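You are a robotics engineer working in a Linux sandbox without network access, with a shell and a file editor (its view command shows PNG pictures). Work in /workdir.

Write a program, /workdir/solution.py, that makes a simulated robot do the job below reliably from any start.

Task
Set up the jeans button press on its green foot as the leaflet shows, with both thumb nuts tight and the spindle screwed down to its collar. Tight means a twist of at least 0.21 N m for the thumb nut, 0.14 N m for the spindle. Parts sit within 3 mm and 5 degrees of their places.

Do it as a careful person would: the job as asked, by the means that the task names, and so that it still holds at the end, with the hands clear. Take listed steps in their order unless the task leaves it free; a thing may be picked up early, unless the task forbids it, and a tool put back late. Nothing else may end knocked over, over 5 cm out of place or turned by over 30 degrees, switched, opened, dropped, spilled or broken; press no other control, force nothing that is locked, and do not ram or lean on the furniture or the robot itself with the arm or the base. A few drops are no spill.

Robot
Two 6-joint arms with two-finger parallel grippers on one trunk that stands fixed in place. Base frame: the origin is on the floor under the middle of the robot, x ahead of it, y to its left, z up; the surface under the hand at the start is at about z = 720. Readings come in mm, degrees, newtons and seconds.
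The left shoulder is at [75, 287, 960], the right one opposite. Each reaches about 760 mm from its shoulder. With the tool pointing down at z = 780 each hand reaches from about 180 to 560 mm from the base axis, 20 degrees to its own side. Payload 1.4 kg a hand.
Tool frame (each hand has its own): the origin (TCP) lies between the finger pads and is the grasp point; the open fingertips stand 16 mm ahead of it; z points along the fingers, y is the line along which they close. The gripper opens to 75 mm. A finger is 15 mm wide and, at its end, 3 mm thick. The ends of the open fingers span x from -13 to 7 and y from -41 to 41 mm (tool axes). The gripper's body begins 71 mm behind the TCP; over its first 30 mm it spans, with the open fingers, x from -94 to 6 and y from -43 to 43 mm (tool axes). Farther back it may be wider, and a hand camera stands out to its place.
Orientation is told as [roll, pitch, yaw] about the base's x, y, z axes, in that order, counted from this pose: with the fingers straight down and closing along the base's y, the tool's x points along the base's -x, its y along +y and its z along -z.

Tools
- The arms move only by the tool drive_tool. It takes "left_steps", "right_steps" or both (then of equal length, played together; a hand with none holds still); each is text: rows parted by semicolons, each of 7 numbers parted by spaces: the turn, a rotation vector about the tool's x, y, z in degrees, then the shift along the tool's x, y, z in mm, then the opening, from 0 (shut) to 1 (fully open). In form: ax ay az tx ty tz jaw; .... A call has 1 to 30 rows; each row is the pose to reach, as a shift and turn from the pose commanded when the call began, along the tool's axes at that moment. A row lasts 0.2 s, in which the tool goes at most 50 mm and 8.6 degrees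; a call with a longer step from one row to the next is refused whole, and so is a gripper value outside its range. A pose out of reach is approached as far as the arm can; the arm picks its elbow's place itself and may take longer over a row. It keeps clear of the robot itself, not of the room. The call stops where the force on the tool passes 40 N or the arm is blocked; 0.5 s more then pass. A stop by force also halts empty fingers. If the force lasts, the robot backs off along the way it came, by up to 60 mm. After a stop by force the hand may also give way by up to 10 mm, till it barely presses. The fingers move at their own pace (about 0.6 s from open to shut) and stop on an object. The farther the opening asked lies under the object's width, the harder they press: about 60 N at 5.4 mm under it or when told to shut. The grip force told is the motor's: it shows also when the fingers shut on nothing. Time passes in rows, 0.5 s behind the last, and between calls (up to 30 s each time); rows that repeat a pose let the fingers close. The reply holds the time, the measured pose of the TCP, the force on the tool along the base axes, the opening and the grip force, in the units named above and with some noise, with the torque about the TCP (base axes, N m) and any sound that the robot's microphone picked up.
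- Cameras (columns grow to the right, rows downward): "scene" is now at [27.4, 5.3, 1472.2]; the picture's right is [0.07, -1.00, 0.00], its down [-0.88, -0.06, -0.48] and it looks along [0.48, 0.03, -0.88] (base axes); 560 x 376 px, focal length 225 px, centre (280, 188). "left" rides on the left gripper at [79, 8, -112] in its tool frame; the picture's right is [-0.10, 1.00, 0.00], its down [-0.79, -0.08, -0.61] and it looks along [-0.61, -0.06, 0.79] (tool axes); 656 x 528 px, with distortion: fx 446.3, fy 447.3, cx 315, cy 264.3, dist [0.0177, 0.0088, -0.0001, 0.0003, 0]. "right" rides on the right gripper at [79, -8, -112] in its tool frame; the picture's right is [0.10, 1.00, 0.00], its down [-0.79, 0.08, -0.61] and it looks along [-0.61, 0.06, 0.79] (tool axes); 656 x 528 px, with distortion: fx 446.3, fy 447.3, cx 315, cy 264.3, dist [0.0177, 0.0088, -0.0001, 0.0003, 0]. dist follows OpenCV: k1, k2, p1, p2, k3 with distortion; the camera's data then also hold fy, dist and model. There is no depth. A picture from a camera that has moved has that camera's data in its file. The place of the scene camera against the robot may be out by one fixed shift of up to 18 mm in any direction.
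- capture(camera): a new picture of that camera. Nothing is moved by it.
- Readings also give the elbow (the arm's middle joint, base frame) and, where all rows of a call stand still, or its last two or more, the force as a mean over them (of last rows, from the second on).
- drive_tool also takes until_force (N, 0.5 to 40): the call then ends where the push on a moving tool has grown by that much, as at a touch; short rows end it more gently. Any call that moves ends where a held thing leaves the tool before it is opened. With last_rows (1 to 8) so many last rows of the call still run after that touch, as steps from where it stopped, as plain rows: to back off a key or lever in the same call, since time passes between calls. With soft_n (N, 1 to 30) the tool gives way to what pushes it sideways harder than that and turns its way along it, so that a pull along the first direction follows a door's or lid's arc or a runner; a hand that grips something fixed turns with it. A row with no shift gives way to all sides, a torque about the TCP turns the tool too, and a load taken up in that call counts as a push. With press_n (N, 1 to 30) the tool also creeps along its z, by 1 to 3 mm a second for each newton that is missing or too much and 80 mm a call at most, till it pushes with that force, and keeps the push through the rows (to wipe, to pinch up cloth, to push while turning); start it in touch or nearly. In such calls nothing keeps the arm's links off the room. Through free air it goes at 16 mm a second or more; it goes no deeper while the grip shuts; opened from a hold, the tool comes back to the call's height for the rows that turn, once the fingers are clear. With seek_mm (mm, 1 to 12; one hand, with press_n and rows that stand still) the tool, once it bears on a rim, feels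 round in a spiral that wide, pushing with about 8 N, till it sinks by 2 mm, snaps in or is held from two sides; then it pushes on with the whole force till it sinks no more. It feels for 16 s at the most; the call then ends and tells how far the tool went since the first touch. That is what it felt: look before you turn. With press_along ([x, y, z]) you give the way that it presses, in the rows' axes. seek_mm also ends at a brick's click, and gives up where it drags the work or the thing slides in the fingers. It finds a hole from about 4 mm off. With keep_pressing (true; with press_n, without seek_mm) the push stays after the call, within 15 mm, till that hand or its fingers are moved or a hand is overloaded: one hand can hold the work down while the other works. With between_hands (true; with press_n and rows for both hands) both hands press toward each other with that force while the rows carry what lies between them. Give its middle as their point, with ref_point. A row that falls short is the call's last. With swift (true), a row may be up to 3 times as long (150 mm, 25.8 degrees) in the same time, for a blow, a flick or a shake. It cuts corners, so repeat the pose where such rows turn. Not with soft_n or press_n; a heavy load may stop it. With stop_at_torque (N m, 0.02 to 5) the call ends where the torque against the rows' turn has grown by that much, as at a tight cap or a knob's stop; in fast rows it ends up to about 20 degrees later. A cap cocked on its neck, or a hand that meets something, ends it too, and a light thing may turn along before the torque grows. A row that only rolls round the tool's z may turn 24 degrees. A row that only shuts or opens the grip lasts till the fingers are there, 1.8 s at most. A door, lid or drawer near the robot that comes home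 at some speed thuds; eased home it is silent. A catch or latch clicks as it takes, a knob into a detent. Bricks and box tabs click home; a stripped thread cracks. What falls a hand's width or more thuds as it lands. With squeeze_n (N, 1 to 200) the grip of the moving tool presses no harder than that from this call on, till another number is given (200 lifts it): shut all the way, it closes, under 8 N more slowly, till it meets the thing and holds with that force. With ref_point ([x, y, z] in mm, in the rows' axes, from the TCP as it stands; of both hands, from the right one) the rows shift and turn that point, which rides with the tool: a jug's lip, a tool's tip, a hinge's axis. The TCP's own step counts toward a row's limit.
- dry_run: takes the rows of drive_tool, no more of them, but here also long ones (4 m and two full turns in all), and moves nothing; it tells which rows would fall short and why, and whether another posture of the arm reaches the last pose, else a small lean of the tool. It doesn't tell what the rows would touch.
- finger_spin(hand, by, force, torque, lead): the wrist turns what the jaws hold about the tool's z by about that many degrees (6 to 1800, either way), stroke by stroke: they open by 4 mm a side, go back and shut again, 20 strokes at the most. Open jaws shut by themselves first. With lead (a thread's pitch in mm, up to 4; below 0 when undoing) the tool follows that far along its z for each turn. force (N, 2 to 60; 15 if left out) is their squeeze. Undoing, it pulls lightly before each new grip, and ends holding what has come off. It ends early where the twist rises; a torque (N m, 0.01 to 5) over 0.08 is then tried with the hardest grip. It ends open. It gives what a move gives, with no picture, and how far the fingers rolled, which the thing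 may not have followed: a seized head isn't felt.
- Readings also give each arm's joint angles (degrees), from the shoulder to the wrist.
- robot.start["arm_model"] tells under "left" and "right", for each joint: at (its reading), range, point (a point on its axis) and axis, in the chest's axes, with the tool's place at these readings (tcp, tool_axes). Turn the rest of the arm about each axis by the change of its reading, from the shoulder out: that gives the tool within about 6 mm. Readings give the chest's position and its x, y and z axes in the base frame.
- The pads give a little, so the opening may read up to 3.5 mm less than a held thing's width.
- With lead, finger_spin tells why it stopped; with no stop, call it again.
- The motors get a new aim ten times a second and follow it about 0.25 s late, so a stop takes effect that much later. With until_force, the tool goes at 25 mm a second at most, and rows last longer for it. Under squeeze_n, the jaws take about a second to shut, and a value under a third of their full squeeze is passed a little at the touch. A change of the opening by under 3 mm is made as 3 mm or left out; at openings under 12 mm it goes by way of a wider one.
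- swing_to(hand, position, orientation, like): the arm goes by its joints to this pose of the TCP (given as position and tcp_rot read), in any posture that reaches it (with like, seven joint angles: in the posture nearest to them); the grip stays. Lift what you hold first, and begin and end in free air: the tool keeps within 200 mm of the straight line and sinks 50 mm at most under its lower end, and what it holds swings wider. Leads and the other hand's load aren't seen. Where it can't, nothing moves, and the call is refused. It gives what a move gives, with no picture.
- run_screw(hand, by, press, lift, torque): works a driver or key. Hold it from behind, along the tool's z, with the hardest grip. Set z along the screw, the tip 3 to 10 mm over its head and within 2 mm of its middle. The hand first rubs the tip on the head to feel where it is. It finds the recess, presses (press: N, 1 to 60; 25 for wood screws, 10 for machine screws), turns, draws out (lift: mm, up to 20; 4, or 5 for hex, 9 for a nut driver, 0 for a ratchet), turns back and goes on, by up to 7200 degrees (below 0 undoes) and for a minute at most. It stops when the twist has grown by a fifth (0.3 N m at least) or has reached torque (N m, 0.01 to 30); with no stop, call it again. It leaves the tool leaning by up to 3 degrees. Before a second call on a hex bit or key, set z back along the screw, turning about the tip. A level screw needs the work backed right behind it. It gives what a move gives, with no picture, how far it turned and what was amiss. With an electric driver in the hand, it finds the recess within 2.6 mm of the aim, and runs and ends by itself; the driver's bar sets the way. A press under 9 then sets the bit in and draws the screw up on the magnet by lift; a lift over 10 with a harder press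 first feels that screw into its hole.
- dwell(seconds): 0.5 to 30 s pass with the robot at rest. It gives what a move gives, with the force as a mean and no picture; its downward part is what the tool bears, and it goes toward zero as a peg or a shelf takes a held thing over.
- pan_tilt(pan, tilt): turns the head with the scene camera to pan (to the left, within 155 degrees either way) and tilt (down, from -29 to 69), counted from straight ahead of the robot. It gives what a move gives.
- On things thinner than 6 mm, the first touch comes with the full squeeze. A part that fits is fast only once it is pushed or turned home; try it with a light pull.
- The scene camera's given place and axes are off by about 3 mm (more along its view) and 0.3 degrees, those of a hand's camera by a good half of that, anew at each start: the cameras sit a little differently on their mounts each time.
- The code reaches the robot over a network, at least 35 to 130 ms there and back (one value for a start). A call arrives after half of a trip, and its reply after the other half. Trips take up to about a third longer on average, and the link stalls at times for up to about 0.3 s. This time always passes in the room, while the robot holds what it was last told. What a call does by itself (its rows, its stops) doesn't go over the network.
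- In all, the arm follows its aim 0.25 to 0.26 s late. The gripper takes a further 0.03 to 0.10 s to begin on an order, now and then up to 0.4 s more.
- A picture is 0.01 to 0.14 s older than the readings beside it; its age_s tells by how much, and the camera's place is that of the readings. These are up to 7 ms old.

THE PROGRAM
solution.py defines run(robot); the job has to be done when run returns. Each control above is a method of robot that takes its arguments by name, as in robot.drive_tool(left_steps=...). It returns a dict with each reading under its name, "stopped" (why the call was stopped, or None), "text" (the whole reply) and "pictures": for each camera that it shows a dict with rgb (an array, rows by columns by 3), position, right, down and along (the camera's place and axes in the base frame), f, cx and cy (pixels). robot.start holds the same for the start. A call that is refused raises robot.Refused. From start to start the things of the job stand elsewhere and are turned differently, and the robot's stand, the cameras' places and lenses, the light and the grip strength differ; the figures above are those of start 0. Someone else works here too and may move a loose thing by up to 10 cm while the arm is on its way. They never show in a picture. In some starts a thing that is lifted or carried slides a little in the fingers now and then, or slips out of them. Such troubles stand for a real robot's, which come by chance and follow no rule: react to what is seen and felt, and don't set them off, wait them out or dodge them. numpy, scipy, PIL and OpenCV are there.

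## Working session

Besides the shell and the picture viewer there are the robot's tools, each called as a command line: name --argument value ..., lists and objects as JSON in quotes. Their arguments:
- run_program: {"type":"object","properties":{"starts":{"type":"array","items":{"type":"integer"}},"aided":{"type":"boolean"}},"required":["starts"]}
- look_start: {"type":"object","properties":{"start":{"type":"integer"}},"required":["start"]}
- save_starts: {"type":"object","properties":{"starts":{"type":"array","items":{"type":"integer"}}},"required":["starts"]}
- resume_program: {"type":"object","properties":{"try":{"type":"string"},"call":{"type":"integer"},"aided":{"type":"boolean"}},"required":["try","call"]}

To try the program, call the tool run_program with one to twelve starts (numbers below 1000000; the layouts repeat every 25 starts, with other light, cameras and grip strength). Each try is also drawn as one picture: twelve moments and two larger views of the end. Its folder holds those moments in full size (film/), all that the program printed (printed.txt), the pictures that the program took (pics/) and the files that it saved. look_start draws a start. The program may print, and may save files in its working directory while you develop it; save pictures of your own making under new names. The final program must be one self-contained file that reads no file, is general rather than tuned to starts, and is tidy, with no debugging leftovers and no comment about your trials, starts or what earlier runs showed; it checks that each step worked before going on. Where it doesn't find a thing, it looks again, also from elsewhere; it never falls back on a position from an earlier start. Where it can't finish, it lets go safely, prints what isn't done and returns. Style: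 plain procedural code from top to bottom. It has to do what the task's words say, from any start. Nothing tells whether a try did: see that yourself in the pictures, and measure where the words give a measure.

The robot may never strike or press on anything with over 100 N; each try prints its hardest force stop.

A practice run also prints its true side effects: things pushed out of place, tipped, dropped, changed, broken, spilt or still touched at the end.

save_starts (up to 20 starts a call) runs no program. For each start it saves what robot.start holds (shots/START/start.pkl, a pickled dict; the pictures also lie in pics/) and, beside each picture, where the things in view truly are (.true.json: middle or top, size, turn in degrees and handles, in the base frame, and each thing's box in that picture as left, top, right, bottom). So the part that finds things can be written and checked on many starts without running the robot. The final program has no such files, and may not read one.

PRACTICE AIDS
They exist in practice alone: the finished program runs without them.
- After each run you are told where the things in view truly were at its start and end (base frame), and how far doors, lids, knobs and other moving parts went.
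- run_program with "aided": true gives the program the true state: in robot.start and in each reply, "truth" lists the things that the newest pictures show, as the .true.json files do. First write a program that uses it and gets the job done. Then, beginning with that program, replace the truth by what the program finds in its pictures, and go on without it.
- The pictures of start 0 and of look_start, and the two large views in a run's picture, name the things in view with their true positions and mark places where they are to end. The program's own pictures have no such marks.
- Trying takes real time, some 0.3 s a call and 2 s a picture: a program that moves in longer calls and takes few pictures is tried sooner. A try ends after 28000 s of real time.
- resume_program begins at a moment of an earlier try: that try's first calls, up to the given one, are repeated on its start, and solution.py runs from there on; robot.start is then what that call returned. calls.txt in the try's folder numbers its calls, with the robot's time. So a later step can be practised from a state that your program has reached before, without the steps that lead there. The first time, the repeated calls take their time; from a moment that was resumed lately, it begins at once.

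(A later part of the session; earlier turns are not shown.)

View /workdir/runs/031_start3/film.png

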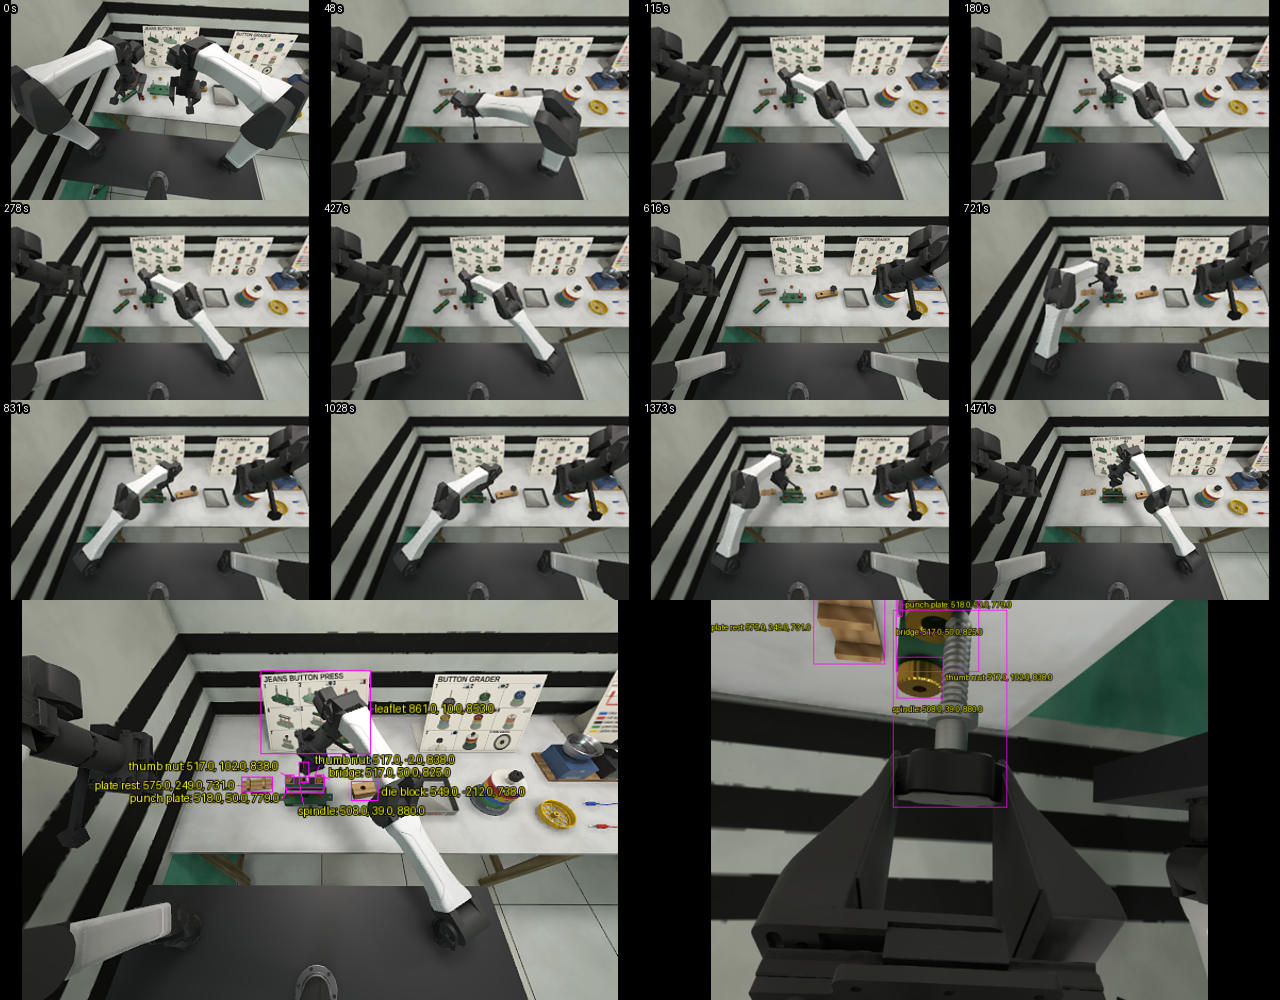

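```bash
cd /workdir && wc -l src/*.py && ls
```

```text
  147 src/a_base.py
   67 src/b_models.py
  268 src/c_vision.py
   68 src/d_survey.py
   90 src/e_calib.py
  179 src/f_motion.py
  203 src/g_plan.py
  102 src/h_find.py
  142 src/i_take.py
  162 src/j_put.py
   99 src/k_screw.py
   54 src/l_run.py
   49 src/z_debug.py
 1630 total
build.py
cal.py
dev.py
e1.py
e2.py
footfits.pkl
geo.py
geo2.py
geo3.py
kin.py
lib0.py
old
parts.py
pics
runs
shots
show.py
solution.py
src
start0
sub.py
t_body.py
t_body2.py
t_die.py
t_far.py
t_map.py
t_plan.py
t_plan2.py
t_scene.py
tq.py
tr.py
v
vis.py
x1.py
x3.py
x4.py
x5.py
x6.py
x7.py
x8.py
x9.py
zoom.py
```

```bash
cd /workdir && cat src/a_base.py src/b_models.py src/c_vision.py
```

```text
"""Sets up the jeans button press in the leaflet's order.

The head camera finds the parts. Each hand camera is calibrated on the fixed foot and then
measures the parts on the table, in the fingers and on the press by fitting their edges.
Lengths are in mm, angles in degrees, poses are 4 x 4 matrices.
"""
import cv2
import numpy as np
from scipy.spatial.transform import Rotation

TABLE = 720.0
SIDE = {'left': 1, 'right': -1}
STATE = {}


class Trouble(Exception):
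    """A step has not worked."""


# ---------------------------------------------------------------- poses

def turn(vector):
    return Rotation.from_rotvec(vector, degrees=True).as_matrix()


def about(axis, angle):
    c, s = np.cos(np.radians(angle)), np.sin(np.radians(angle))
    i, j = (axis + 1) % 3, (axis + 2) % 3
    R = np.eye(3)
    R[i, i], R[i, j], R[j, i], R[j, j] = c, -s, s, c
    return R


def pose(R, p):
    T = np.eye(4)
    T[:3, :3], T[:3, 3] = R, p
    return T


def flat(x=0.0, y=0.0, z=0.0, yaw=0.0):
    return pose(about(2, yaw), [x, y, z])


def inv(T):
    return pose(T[:3, :3].T, -T[:3, :3].T @ T[:3, 3])


def apply(T, points):
    return np.asarray(points, float) @ T[:3, :3].T + T[:3, 3]


def twist(x):
    return pose(turn(x[3:]), x[:3])


def untwist(T):
    return np.r_[T[:3, 3], Rotation.from_matrix(T[:3, :3]).as_rotvec(degrees=True)]


def yaw_of(T):
    return np.degrees(np.arctan2(-T[0, 1], T[1, 1]))


def lean_of(T):
    return np.degrees(np.arccos(np.clip(T[2, 2], -1, 1)))


def wrap(angle, period=360):
    return (angle + period / 2) % period - period / 2


def apart(A, B):
    return np.hypot(*(A[:2, 3] - B[:2, 3]))


# ---------------------------------------------------------------- the arms

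DOWN = np.diag([-1.0, 1.0, -1.0])
WRIST_TO_TCP = np.array([44.0, 0.0, 166.3])
UPPER_ARM = 264.0
FOREARM = np.array([245.0, 0.0, 60.0])
WRIST_LINK = 74.0
JOINT_LOW = np.array([-140, -60, 24, -80, -80, -112])
JOINT_HIGH = np.array([140, 110, 168, 80, 80, 112])
HAND_BALLS = np.array([(-21, 0, -10, 53), (-41, 0, -73, 78), (89, 0, -122, 21)], float)   # middle and radius


def arm_base(hand):
    return np.array([60.0, 300.0 * SIDE[hand], 960.0])


def heading(hand, point):
    way = point[:2] - arm_base(hand)[:2]
    return np.degrees(np.arctan2(way[1], way[0]))


def aim(yaw, tilt):
    """The tool's axes with the fingers pointing down and leaning by tilt toward yaw."""
    return about(2, yaw) @ about(1, -tilt) @ DOWN


def chain(hand, q):
    """The tool's pose, and each joint's axis and a point on it."""
    R1 = about(2, q[0])
    shoulder = arm_base(hand) + R1 @ [20, 0, 0]
    elbow = shoulder + R1 @ about(1, q[1]) @ [0, 0, UPPER_ARM]
    knuckle = elbow + R1 @ about(1, q[1] + q[2] - 90) @ FOREARM
    R4 = R1 @ about(1, q[1] + q[2] + q[3] - 180)
    wrist = knuckle - R4[:, 2] * WRIST_LINK
    R5 = R4 @ about(0, q[4])
    R = R5 @ about(2, q[5]) @ DOWN
    axes = np.array([R1[:, 2], R1[:, 1], R1[:, 1], R1[:, 1], R4[:, 0], R5[:, 2]])
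    points = np.array([arm_base(hand), shoulder, elbow, knuckle, wrist, wrist])
    return pose(R, wrist + R @ WRIST_TO_TCP), axes, points


def joints(hand, T):
    """The joint angles for a tool pose, elbow up. Out of reach, the elbow is straight."""
    wrist = T[:3, 3] - T[:3, :3] @ WRIST_TO_TCP - arm_base(hand)
    q0 = np.degrees(np.arctan2(wrist[1], wrist[0]))
    M = about(2, -q0) @ T[:3, :3] @ DOWN
    pitch = np.arctan2(M[0, 2], M[2, 2])
    out = np.hypot(wrist[0], wrist[1]) + WRIST_LINK * np.sin(pitch) - 20
    up = wrist[2] + WRIST_LINK * np.cos(pitch)
    length = np.linalg.norm(FOREARM)
    bend = np.arccos(np.clip((out ** 2 + up ** 2 - UPPER_ARM ** 2 - length ** 2) / (2 * UPPER_ARM * length), -1, 1))
    q1 = np.arctan2(out, up) - np.arctan2(length * np.sin(bend), UPPER_ARM + length * np.cos(bend))
    q2 = bend + np.arctan2(FOREARM[2], FOREARM[0])
    roll = np.arcsin(np.clip(-M[1, 2], -1, 1))
    return np.r_[q0, np.degrees([q1, q2, pitch + np.pi - q1 - q2, roll, np.arctan2(M[1, 0], M[1, 1])])]


def off_body(hand, T):
    """How far the hand stays from the robot's platform, mast and shoulder at this true tool pose."""
    read = chain(hand, joints(hand, T) - STATE['errors'][OFFSETS[hand]])[0]
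    x, y, z = apply(read, HAND_BALLS[:, :3]).T
    platform = np.linalg.norm(np.maximum([x - 155, np.abs(y) - 420, z - 856], 0), axis=0)
    shoulder = np.linalg.norm(np.maximum([np.hypot(x - 63, np.abs(y) - 300) - 47, z - 1018], 0), axis=0)
    return (np.min([platform, shoulder, np.hypot(x, y) - 70], axis=0) - HAND_BALLS[:, 3]).min()


def room(hand, T):
    """What the arm has to spare at this true tool pose: degrees in its tightest joint, or mm to the robot's body."""
    q = joints(hand, T) - STATE['errors'][OFFSETS[hand]]
    if joints(hand, T)[2] < 15:
        return -20.0
    return min((q - JOINT_LOW).min(), (JOINT_HIGH - q).min(), off_body(hand, T) - 6)

# ---------------------------------------------------------------- shapes of the parts

def prism(x, half_x, half_y, radius, z0, z1, colour, kind='solid', lobes=0.0):
    """An upright prism with rounded corners. Its kind is 'solid', 'hole' or 'cover' (edges unused)."""
    core = np.array([half_x - radius, half_y - radius], float)
    count = int(np.clip(round(radius * 1.1), 2, 18))
    bow = (np.arange(count) + 0.5) / count * np.pi / 2
    bow = np.c_[np.cos(bow), np.sin(bow)]
    rim, out = [], []
    for quarter in range(4):
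        a, b = core if quarter % 2 == 0 else core[::-1]
        n = int(round(b / 1.6))
        side = np.c_[np.full(n, a + radius), ((np.arange(n) + 0.5) / max(n, 1) * 2 - 1) * b]
        R = about(2, 90 * quarter)[:2, :2]
        rim.append(np.r_[side, [a, b] + radius * bow] @ R.T)
        out.append(np.r_[np.tile([1.0, 0.0], (n, 1)), bow] @ R.T)
    rim, out = np.vstack(rim), np.vstack(out)
    if lobes:
        rim = rim - out * lobes * (1 - np.cos(6 * np.arctan2(rim[:, 1:], rim[:, :1]))) / 2
        out = (np.roll(rim, -1, 0) - np.roll(rim, 1, 0))[:, ::-1] * [1, -1]
        out /= np.linalg.norm(out, axis=1, keepdims=True)
    return dict(at=np.array([x, 0.0]), core=core, radius=radius, z=(z0, z1), colour=colour, kind=kind,
                rim=rim + [x, 0], out=out, lobes=lobes)


def rod(x, radius, z0, z1, colour, kind='solid', lobes=0.0):
    return prism(x, radius, radius, radius, z0, z1, colour, kind, lobes)


def moved(model, x, z, yaw=0):
    """The model shifted, with its lobes turned by yaw."""
    R = about(2, yaw)[:2, :2]
    model = [dict(p, rim=p['rim'] @ R.T, out=p['out'] @ R.T) if p['lobes'] else p for p in model]
    return [dict(p, at=p['at'] + [x, 0], rim=p['rim'] + [x, 0], z=(p['z'][0] + z, p['z'][1] + z)) for p in model]


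POST_X, FOOT_TOP, POST_TOP, STUD_TOP = 52.0, 22.0, 92.0, 120.0
DIE_X, SPINDLE_X, BLOCK_TOP, COLLAR_Z, REST_TOP = -45.0, 40.0, 36.0, 49.0, 22.0
MODELS = {
    'foot': [prism(0, 79.8, 39.85, 8.1, 0.6, 21.7, 'green'), prism(0, 103.6, 15.6, 2, 0.6, 6.3, 'green'),
             rod(0, 9.4, 0, 21.7, 'black', 'hole')]
            + [rod(s * POST_X, 6.95, 21.7, 91.2, 'steel') for s in (-1, 1)]
            + [rod(s * POST_X, 3.9, 91.2, 119.6, 'steel') for s in (-1, 1)],
    'die': [rod(0, 13.8, 0.3, 13.4, 'black'), rod(0, 7.9, -13, 0, 'black')],
    'sleeve': [rod(0, 12.8, 0.3, 35.8, 'red'), rod(0, 7.5, 0, 35.8, 'black', 'hole')],
    'plate': [prism(0, 67.85, 15.85, 5.9, 0.3, 13.8, 'steel'), rod(0, 9, -12, 0, 'black', 'cover')]
             + [rod(s * POST_X, 8.5, 0, 14, 'steel', 'hole') for s in (-1, 1)],
    'bridge': [prism(0, 67.9, 15.9, 6.3, 0.3, 18, 'green'), rod(0, 13.8, 18, 25.6, 'brass'),
               rod(0, 6.3, 0, 25.6, 'black', 'hole')] + [rod(s * POST_X, 4.6, 0, 18, 'black', 'hole') for s in (-1, 1)],
    'nut': [rod(0, 13.55, 5.5, 15.6, 'brass'), rod(0, 10, 0, 5.5, 'brass', 'cover'), rod(0, 4.15, 0, 15.9, 'black', 'hole')],
    'spindle': [rod(0, 5.9, -45, 0, 'steel'), rod(0, 10.85, 0, 5, 'steel'), rod(0, 6.9, 5, 22.5, 'steel'),
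                rod(0, 24.35, 22.5, 37.6, 'black', lobes=4.1)],
    'block': [prism(0, 84.8, 24.8, 3.9, 0.5, 35.7, 'wood')],
    'rest': [prism(0, 59.8, 24.8, 1, 0.3, 5.2, 'wood')] + [prism(s * 30, 5.8, 22.6, 1, 5.2, 21.8, 'wood') for s in (-1, 1)],
}
MODELS['spindle'] = moved(MODELS['spindle'], 0, 0, 30)
POST = moved(MODELS['foot'][4::2], -POST_X, 0)
MODELS['block with spindle'] = MODELS['block'] + moved(MODELS['spindle'], SPINDLE_X, COLLAR_Z)
MODELS['full block'] = MODELS['block with spindle'] + moved(MODELS['die'][:1], DIE_X, BLOCK_TOP)
MODELS['plate on rest'] = MODELS['rest'] + moved(MODELS['plate'], 0, REST_TOP)

# Top and side colours, in a picture where the table is 170.
PAINT = {'green': ((58, 104, 76), (40, 76, 54)), 'red': ((140, 42, 42), (112, 26, 26)),
         'brass': ((185, 138, 50), (135, 98, 36)), 'wood': ((165, 122, 78), (122, 86, 52)),
         'steel': ((108, 108, 110), (100, 100, 100)), 'black': ((56, 56, 58), (36, 36, 38))}


# ---------------------------------------------------------------- pictures

FINGER_FRONT = np.array([(7, 0, -70), (7, 0, 12), (4, 0, 16), (4, 3, 16), (7, 3.5, 12), (7, 4.7, 2),
                         (7, 8, -15), (7, 11, -22), (7, 18, -36), (7, 36, -70)], float)
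FINGER_PAD = np.array([(7, 0, -70), (7, 0, 12), (4, 0, 16), (-4, 0, 16), (-7, 0, 13.5), (-22.5, 0, -5),
                       (-76, 0, -70)], float)
FACES = np.r_[[(np.cos(a), np.sin(a), 0) for a in np.arange(24) * np.pi / 12], [(0, 0, 1), (0, 0, -1)]]
FAR_RIM, NEAR_RIM, BOTTOM_RIM, OUTLINE, HOLE_RIM = range(5)
EDGE_WEIGHT = np.array([1, 0.6, 0.7, 1, 0.8])


def ramp(x, zero, one):
    return np.clip((x - zero) / (one - zero), 0, 1)


def camera_pose(picture):
    U, _, V = np.linalg.svd(np.array([picture['right'], picture['down'], picture['along']]).T)
    return pose(U @ V, picture['position'])


def prepare(picture):
    """A view: the picture balanced on the table's white, its colour maps and its lens."""
    rgb = cv2.GaussianBlur(picture['rgb'].astype(np.float32), (0, 0), 0.7)
    pixels = rgb[::4, ::4].reshape(-1, 3)
    top = pixels.max(1)
    pale = (pixels.min(1) > 0.7 * top) & (top > 70) & (top < 250)
    white = np.median(pixels[pale], 0) if pale.sum() > 200 else np.full(3, 170.0)
    rgb = rgb * (170 / white).astype(np.float32)
    r, g, b = cv2.split(cv2.GaussianBlur(rgb, (0, 0), 0.6))
    level = np.maximum(np.maximum(r, g), b) + 10
    warm = ramp((r - b) / level, 0.18, 0.35) * ramp(g / (r + 1), 0.42, 0.55)
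    tint = dict(green=ramp((g - np.maximum(r, 0.85 * b)) / level, 0.07, 0.25), brass=warm, wood=warm,
                red=ramp((r - 1.6 * np.maximum(g, b)) / level, 0.1, 0.35), dark=ramp(level, 200, 20),
                black=ramp(level, 110, 70) * ramp(np.abs(r - g) + np.abs(g - b), 30, 15))
    tint['steel'] = 1 - np.clip(tint['green'] + tint['red'] + warm, 0, 1)
    return dict(rgb=rgb, tint=tint, hidden=np.zeros(r.shape, np.uint8), camera=camera_pose(picture),
                f=np.array([picture['f'], picture.get('fy', picture['f'])]),
                centre=np.array([picture['cx'], picture['cy']]), dist=np.array(picture.get('dist', np.zeros(5)), float))


def project(view, points):
    """Pixels of points given in the camera's frame."""
    x = points[:, :2] / np.maximum(points[:, 2:], 5)
    r2 = np.minimum((x * x).sum(1, keepdims=True), 2)
    k1, k2, p1, p2, k3 = view['dist']
    x = x * (1 + r2 * (k1 + r2 * (k2 + r2 * k3))) + 2 * x[:, :1] * x[:, 1:] * [p1, p2] + (r2 + 2 * x * x) * [p2, p1]
    return x * view['f'] + view['centre']


def onto_level(view, pixel, z):
    """Where the ray through a pixel meets the height z."""
    x = np.asarray(pixel, float)
    guess = (x - view['centre']) / view['f']
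    for _ in range(3):
        guess = guess + (x - project(view, np.array([[*guess * 100, 100]]))[0]) / view['f']
    ray, eye = view['camera'][:3, :3] @ [*guess, 1], view['camera'][:3, 3]
    return eye + ray * (z - eye[2]) / min(ray[2], -0.05)


def fill(image, pixels, value=1):
    cv2.fillPoly(image, [np.round(np.clip(pixels, -5000, 5000) * 16).astype(np.int32)], value, shift=4)


def finger_mask(view, mount, gap):
    """The part of a hand camera's picture that the gripper covers."""
    mask = np.zeros_like(view['hidden'])
    for side in (-1, 1):
        for face in (FINGER_FRONT, FINGER_PAD):
            fill(mask, project(view, apply(inv(mount), (face + [0, gap / 2, 0]) * [1, side, 1])))
    a, b = project(view, apply(inv(mount), [(-35, -60, -48), (-35, 60, -48)]))
    way = (b - a) / np.linalg.norm(b - a) * 1000
    fill(mask, np.array([a - way, b + way, b + way + [0, 2000], a - way + [0, 2000]]))
    return mask


def outlines(view, model, T):
    """For each prism from the lowest up: itself, the pixels of its top rim and those of its outline."""
    for p in sorted(model, key=lambda p: (p['z'][1], p['kind'] == 'hole')):
        low, top = (project(view, apply(T, np.c_[p['rim'], np.full(len(p['rim']), z)])) for z in p['z'])
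        both = top if p['kind'] == 'hole' else np.r_[low, top]
        yield p, top, cv2.convexHull(both.astype(np.float32))[:, 0]


def silhouette(view, model, place):
    mask = np.zeros_like(view['hidden'])
    for _, _, outline in outlines(view, model, inv(view['camera']) @ place):
        fill(mask, outline)
    return mask


def grown(mask, pixels):
    return cv2.dilate(mask, cv2.getStructuringElement(cv2.MORPH_ELLIPSE, (2 * pixels + 1, 2 * pixels + 1)))


def features(rgb):
    """Colour and darkness, all zero on the bare table."""
    r, g, b = cv2.split(rgb)
    total = r + g + b + 45
    return cv2.merge([3 * (r - g) / total, 2 * (g - b) / total, 0.7 * np.clip(1 - total / 555, 0, 1)])


def search(view, model, place, span, yaws=(0,), shrink=2):
    """Slides a painted model over the picture. Returns the best likeness (1 is perfect) and that place."""
    best = (0.0, place)
    if 'features' not in view:
        seen = (view['hidden'] == 0).astype(np.float32)
        view['features'] = np.dstack([features(view['rgb']) * seen[..., None], seen])
    height, width = view['hidden'].shape
    for yaw in yaws:
        turned = place @ flat(yaw=yaw)
        T = inv(view['camera']) @ turned
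        shapes = list(outlines(view, model, T))
        pixels = np.vstack([outline for _, _, outline in shapes])
        band = 3 * shrink
        low = np.maximum(np.floor(pixels.min(0)) - band, -span).astype(int)
        size = (np.minimum(pixels.max(0) + band, [width + span, height + span]) - low).astype(int) // shrink + 1
        if T[2, 3] < 40 or size.min() < 4:
            continue
        canvas = np.full((3 * size[1], 3 * size[0], 4), (170, 170, 170, 0), np.float32)
        for p, top, outline in shapes:
            for face, colour in zip((outline, top), PAINT[p['colour']][::-1]):
                fill(canvas, (face - low + 0.5) * 3 / shrink - 0.5, (*colour, 1))
        canvas = cv2.GaussianBlur(cv2.resize(canvas, tuple(size), interpolation=cv2.INTER_AREA), (0, 0), 1.0 / shrink)
        wanted = features(canvas[..., :3].copy())
        near = grown((canvas[..., 3] > 0.3).astype(np.uint8), 3).astype(np.float32)
        steps = span // shrink
        corner = np.float32([[1, 0, steps * shrink - low[0]], [0, 1, steps * shrink - low[1]]])
        patch = cv2.warpAffine(view['features'], corner, tuple((size + 2 * steps) * shrink))
        patch = cv2.resize(patch, tuple(size + 2 * steps), interpolation=cv2.INTER_AREA)
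        there, energy = patch[..., :3].copy(), (wanted ** 2).sum(2)
        likeness = 2 * cv2.matchTemplate(there, wanted, cv2.TM_CCORR) / (
            cv2.matchTemplate((there ** 2).sum(2), near, cv2.TM_CCORR)
            + cv2.matchTemplate(0.15 + 0.85 * patch[..., 3], energy, cv2.TM_CCORR) + 1e-3)
        row, column = np.unravel_index(likeness.argmax(), likeness.shape)
        if likeness[row, column] > best[0]:
            middle = apply(turned, [0, 0, np.mean(model[0]['z'])])
            pixel = project(view, apply(inv(view['camera']), [middle]))[0] + (np.array([column, row]) - steps) * shrink
            best = (float(likeness[row, column]), flat(*(onto_level(view, pixel, middle[2]) - middle)) @ turned)
    return best


def edges(model, eye):
    """Points on the edges that show from eye, with their tangents, outward ways, prisms and roles."""
    found = []

    def add(points, tangent, outward, index, role):
        n = len(points)
        found.append(np.c_[points, np.broadcast_to(tangent, (n, 3)), np.broadcast_to(outward, (n, 3)),
                           np.full(n, index), np.broadcast_to(role, n)])

    for index, p in enumerate(model):
        z0, z1 = p['z']
        rim = np.c_[p['rim'], np.full(len(p['rim']), z1)]
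        out = np.c_[p['out'], np.zeros(len(rim))]
        along = np.cross([0, 0, 1], out)
        facing = ((eye - rim) * out).sum(1) > 0
        if p['kind'] == 'hole':
            add(rim, along, -out, index, HOLE_RIM)
        if p['kind'] != 'solid':
            continue
        add(rim, along, out, index, np.where(facing, NEAR_RIM, FAR_RIM))
        add(rim[facing] - [0, 0, z1 - z0], along[facing], out[facing], index, BOTTOM_RIM)
        middle = p['at'] - eye[:2]
        if p['lobes'] or np.linalg.norm(np.maximum(np.abs(middle) - p['core'], 0)) < p['radius'] + 1:
            continue
        corners = middle + p['core'] * [(1, 1), (-1, 1), (-1, -1), (1, -1)]
        ahead = np.arctan2(middle[1], middle[0])
        bearing = wrap(np.arctan2(corners[:, 1], corners[:, 0]) - ahead, 2 * np.pi)
        half = np.arcsin(np.minimum(p['radius'] / np.hypot(*corners.T), 1))
        count = max(2, int((z1 - z0) / 2))
        heights = z0 + (z1 - z0) * (np.arange(count) + 0.5) / count
        for side in (-1, 1):
            k = np.argmax(side * bearing + half)
            angle = ahead + bearing[k] + side * (half[k] + np.pi / 2)
            way = np.array([np.cos(angle), np.sin(angle), 0])
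            line = np.c_[np.tile(eye[:2] + corners[k] + p['radius'] * way[:2], (count, 1)), heights]
            add(line, [0, 0, 1], way, index, OUTLINE)
    found = np.vstack(found)
    start, way = found[:, :3] @ FACES.T, (eye - found[:, :3]) @ FACES.T
    way[np.abs(way) < 1e-9] = 1e-9
    shows = np.ones(len(found), bool)
    for index, p in enumerate(model):
        if p['kind'] != 'hole':
            sides = FACES[:24, :2] @ p['at'] + np.abs(FACES[:24, :2]) @ p['core'] + p['radius']
            t = (np.r_[sides, p['z'][1] - 0.2, -p['z'][0] - 0.2] - start) / way
            misses = np.where(way < 0, t, 0).max(1).clip(0) >= np.where(way > 0, t, 1).min(1)
            shows &= misses | (found[:, 9] == index)
    found = found[shows]
    return found[:, :3], found[:, 3:6], found[:, 6:9], found[:, 9].astype(int), found[:, 10].astype(int)


def sample(image, pixels):
    return cv2.remap(image, pixels.astype(np.float32), None, cv2.INTER_LINEAR, borderMode=cv2.BORDER_REPLICATE)


def match_edges(view, model, T, reach, hidden):
    """Looks across each edge of the model for the picture's edge, up to reach pixels away."""
    points, tangents, outward, index, role = edges(model, inv(T)[:3, 3])
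    pixels = project(view, apply(T, points))
    shows = ((pixels > 4) & (pixels < np.array(hidden.shape[::-1]) - 5)).all(1)
    shows[shows] = hidden[tuple(np.round(pixels[shows, ::-1]).astype(int).T)] == 0
    if shows.sum() < 8:
        return None
    points, tangents, outward, index, role, pixels = (a[shows] for a in (points, tangents, outward, index, role, pixels))
    along = project(view, apply(T, points + 0.2 * tangents)) - pixels
    along /= np.linalg.norm(along, axis=1, keepdims=True) + 1e-9
    normal = np.c_[-along[:, 1], along[:, 0]]
    normal[((project(view, apply(T, points + 0.2 * outward)) - pixels) * normal).sum(1) < 0] *= -1
    steps = np.arange(-2 * reach - 6, 2 * reach + 7) * 0.5
    grid = pixels[:, None] + steps[None, :, None] * normal[:, None]
    profile = sum(sample(view['rgb'], grid + k * along[:, None]) for k in (-1.2, 0, 1.2)) / 3
    slope = np.linalg.norm(profile[:, 7:-5] - profile[:, 5:-7], axis=2)
    contrast = slope / ((profile[:, 7:-5] + profile[:, 5:-7]).mean(2) / 2 + 30)
    likely = np.ones_like(slope)
    for i in np.unique(index):
        p, mine = model[i], index == i
        dark_hole = p['kind'] == 'hole' and p['colour'] == 'black'
        tint = sample(view['tint']['dark' if dark_hole else p['colour']], grid[mine])
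        inside, outside = tint[:, 1:-11], tint[:, 11:-1]
        if dark_hole:
            likely[mine] = np.clip(0.15 + 4 * (outside - inside), 0.1, 1)
        elif p['colour'] == 'steel':
            likely[mine] = np.clip(0.6 + inside - outside, 0.1, 1)
        else:
            likely[mine] = np.where(role[mine, None] == NEAR_RIM, 0.7 * np.minimum(inside, outside),
                                    np.clip(1.75 * inside - 1.5 * outside, 0, 1))
    peak = np.zeros_like(slope, bool)
    peak[:, 1:-1] = (slope[:, 1:-1] >= slope[:, :-2]) & (slope[:, 1:-1] > slope[:, 2:])
    steps = steps[6:-6]
    score = peak * likely * contrast / (contrast + 0.12) * np.exp(-0.5 * (steps / (0.8 * reach)) ** 2)
    score *= sample(hidden, grid[:, 6:-6]) == 0
    rows, best = np.arange(len(score)), score.argmax(1).clip(1, len(steps) - 2)
    before, at, after = (slope[rows, best + k] for k in (-1, 0, 1))
    shift = steps[best] + 0.25 * np.clip((before - after) / np.minimum(before - 2 * at + after, -1e-6), -1, 1)
    weight = np.where(score[rows, best] > 0.08, np.minimum(score[rows, best] / 0.5, 1), 0) * EDGE_WEIGHT[role]
    return dict(points=points, normal=normal, pixels=pixels + shift[:, None] * normal, weight=weight, index=index)


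def edge_errors(view, T, match):
    """How far each matched edge lies from the model's, and how that changes with the model's pose."""
    points = apply(T, match['points'])
    scaled = match['normal'] * view['f']
    z = points[:, 2:]
    slope = np.c_[scaled / z, -(scaled * points[:, :2]).sum(1, keepdims=True) / z ** 2] @ T[:3, :3]
    errors = ((match['pixels'] - project(view, points)) * match['normal']).sum(1)
    return errors, np.c_[slope, np.radians(np.cross(match['points'], slope))]


def fit(view, model, expected, sigma, start=None, reaches=(10, 6, 4, 3, 2), hidden=None):
    """The place at which the model's edges lie on the picture's. Sigma tells how sure the expected place is."""
    hidden = view['hidden'] if hidden is None else hidden
    prior = np.diag(1 / np.square(np.array(sigma, float)))
    T0 = inv(view['camera']) @ expected
    T = T0 if start is None else inv(view['camera']) @ start
    for reach in reaches:
        match = match_edges(view, model, T, reach, hidden)
        if match is None:
            return dict(place=expected, good=0, share=0.0)
        for scale in (0.6, 0.35, 0.25):
            errors, J = edge_errors(view, T, match)
            weight = match['weight'] / (1 + (errors / max(scale * reach, 0.5)) ** 2) ** 2 / max(1, 0.1 * reach ** 2)
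            info = J.T @ (J * weight[:, None])
            T = T @ twist(np.linalg.solve(info + prior, J.T @ (weight * errors) - prior @ untwist(inv(T0) @ T)))
    good = (np.abs(edge_errors(view, T, match)[0]) < 1) & (match['weight'] > 0)
    view.setdefault('drawn', []).append((T, match, good))  #D
    return dict(place=view['camera'] @ T, info=info, good=int(good.sum()), share=good.mean())
```

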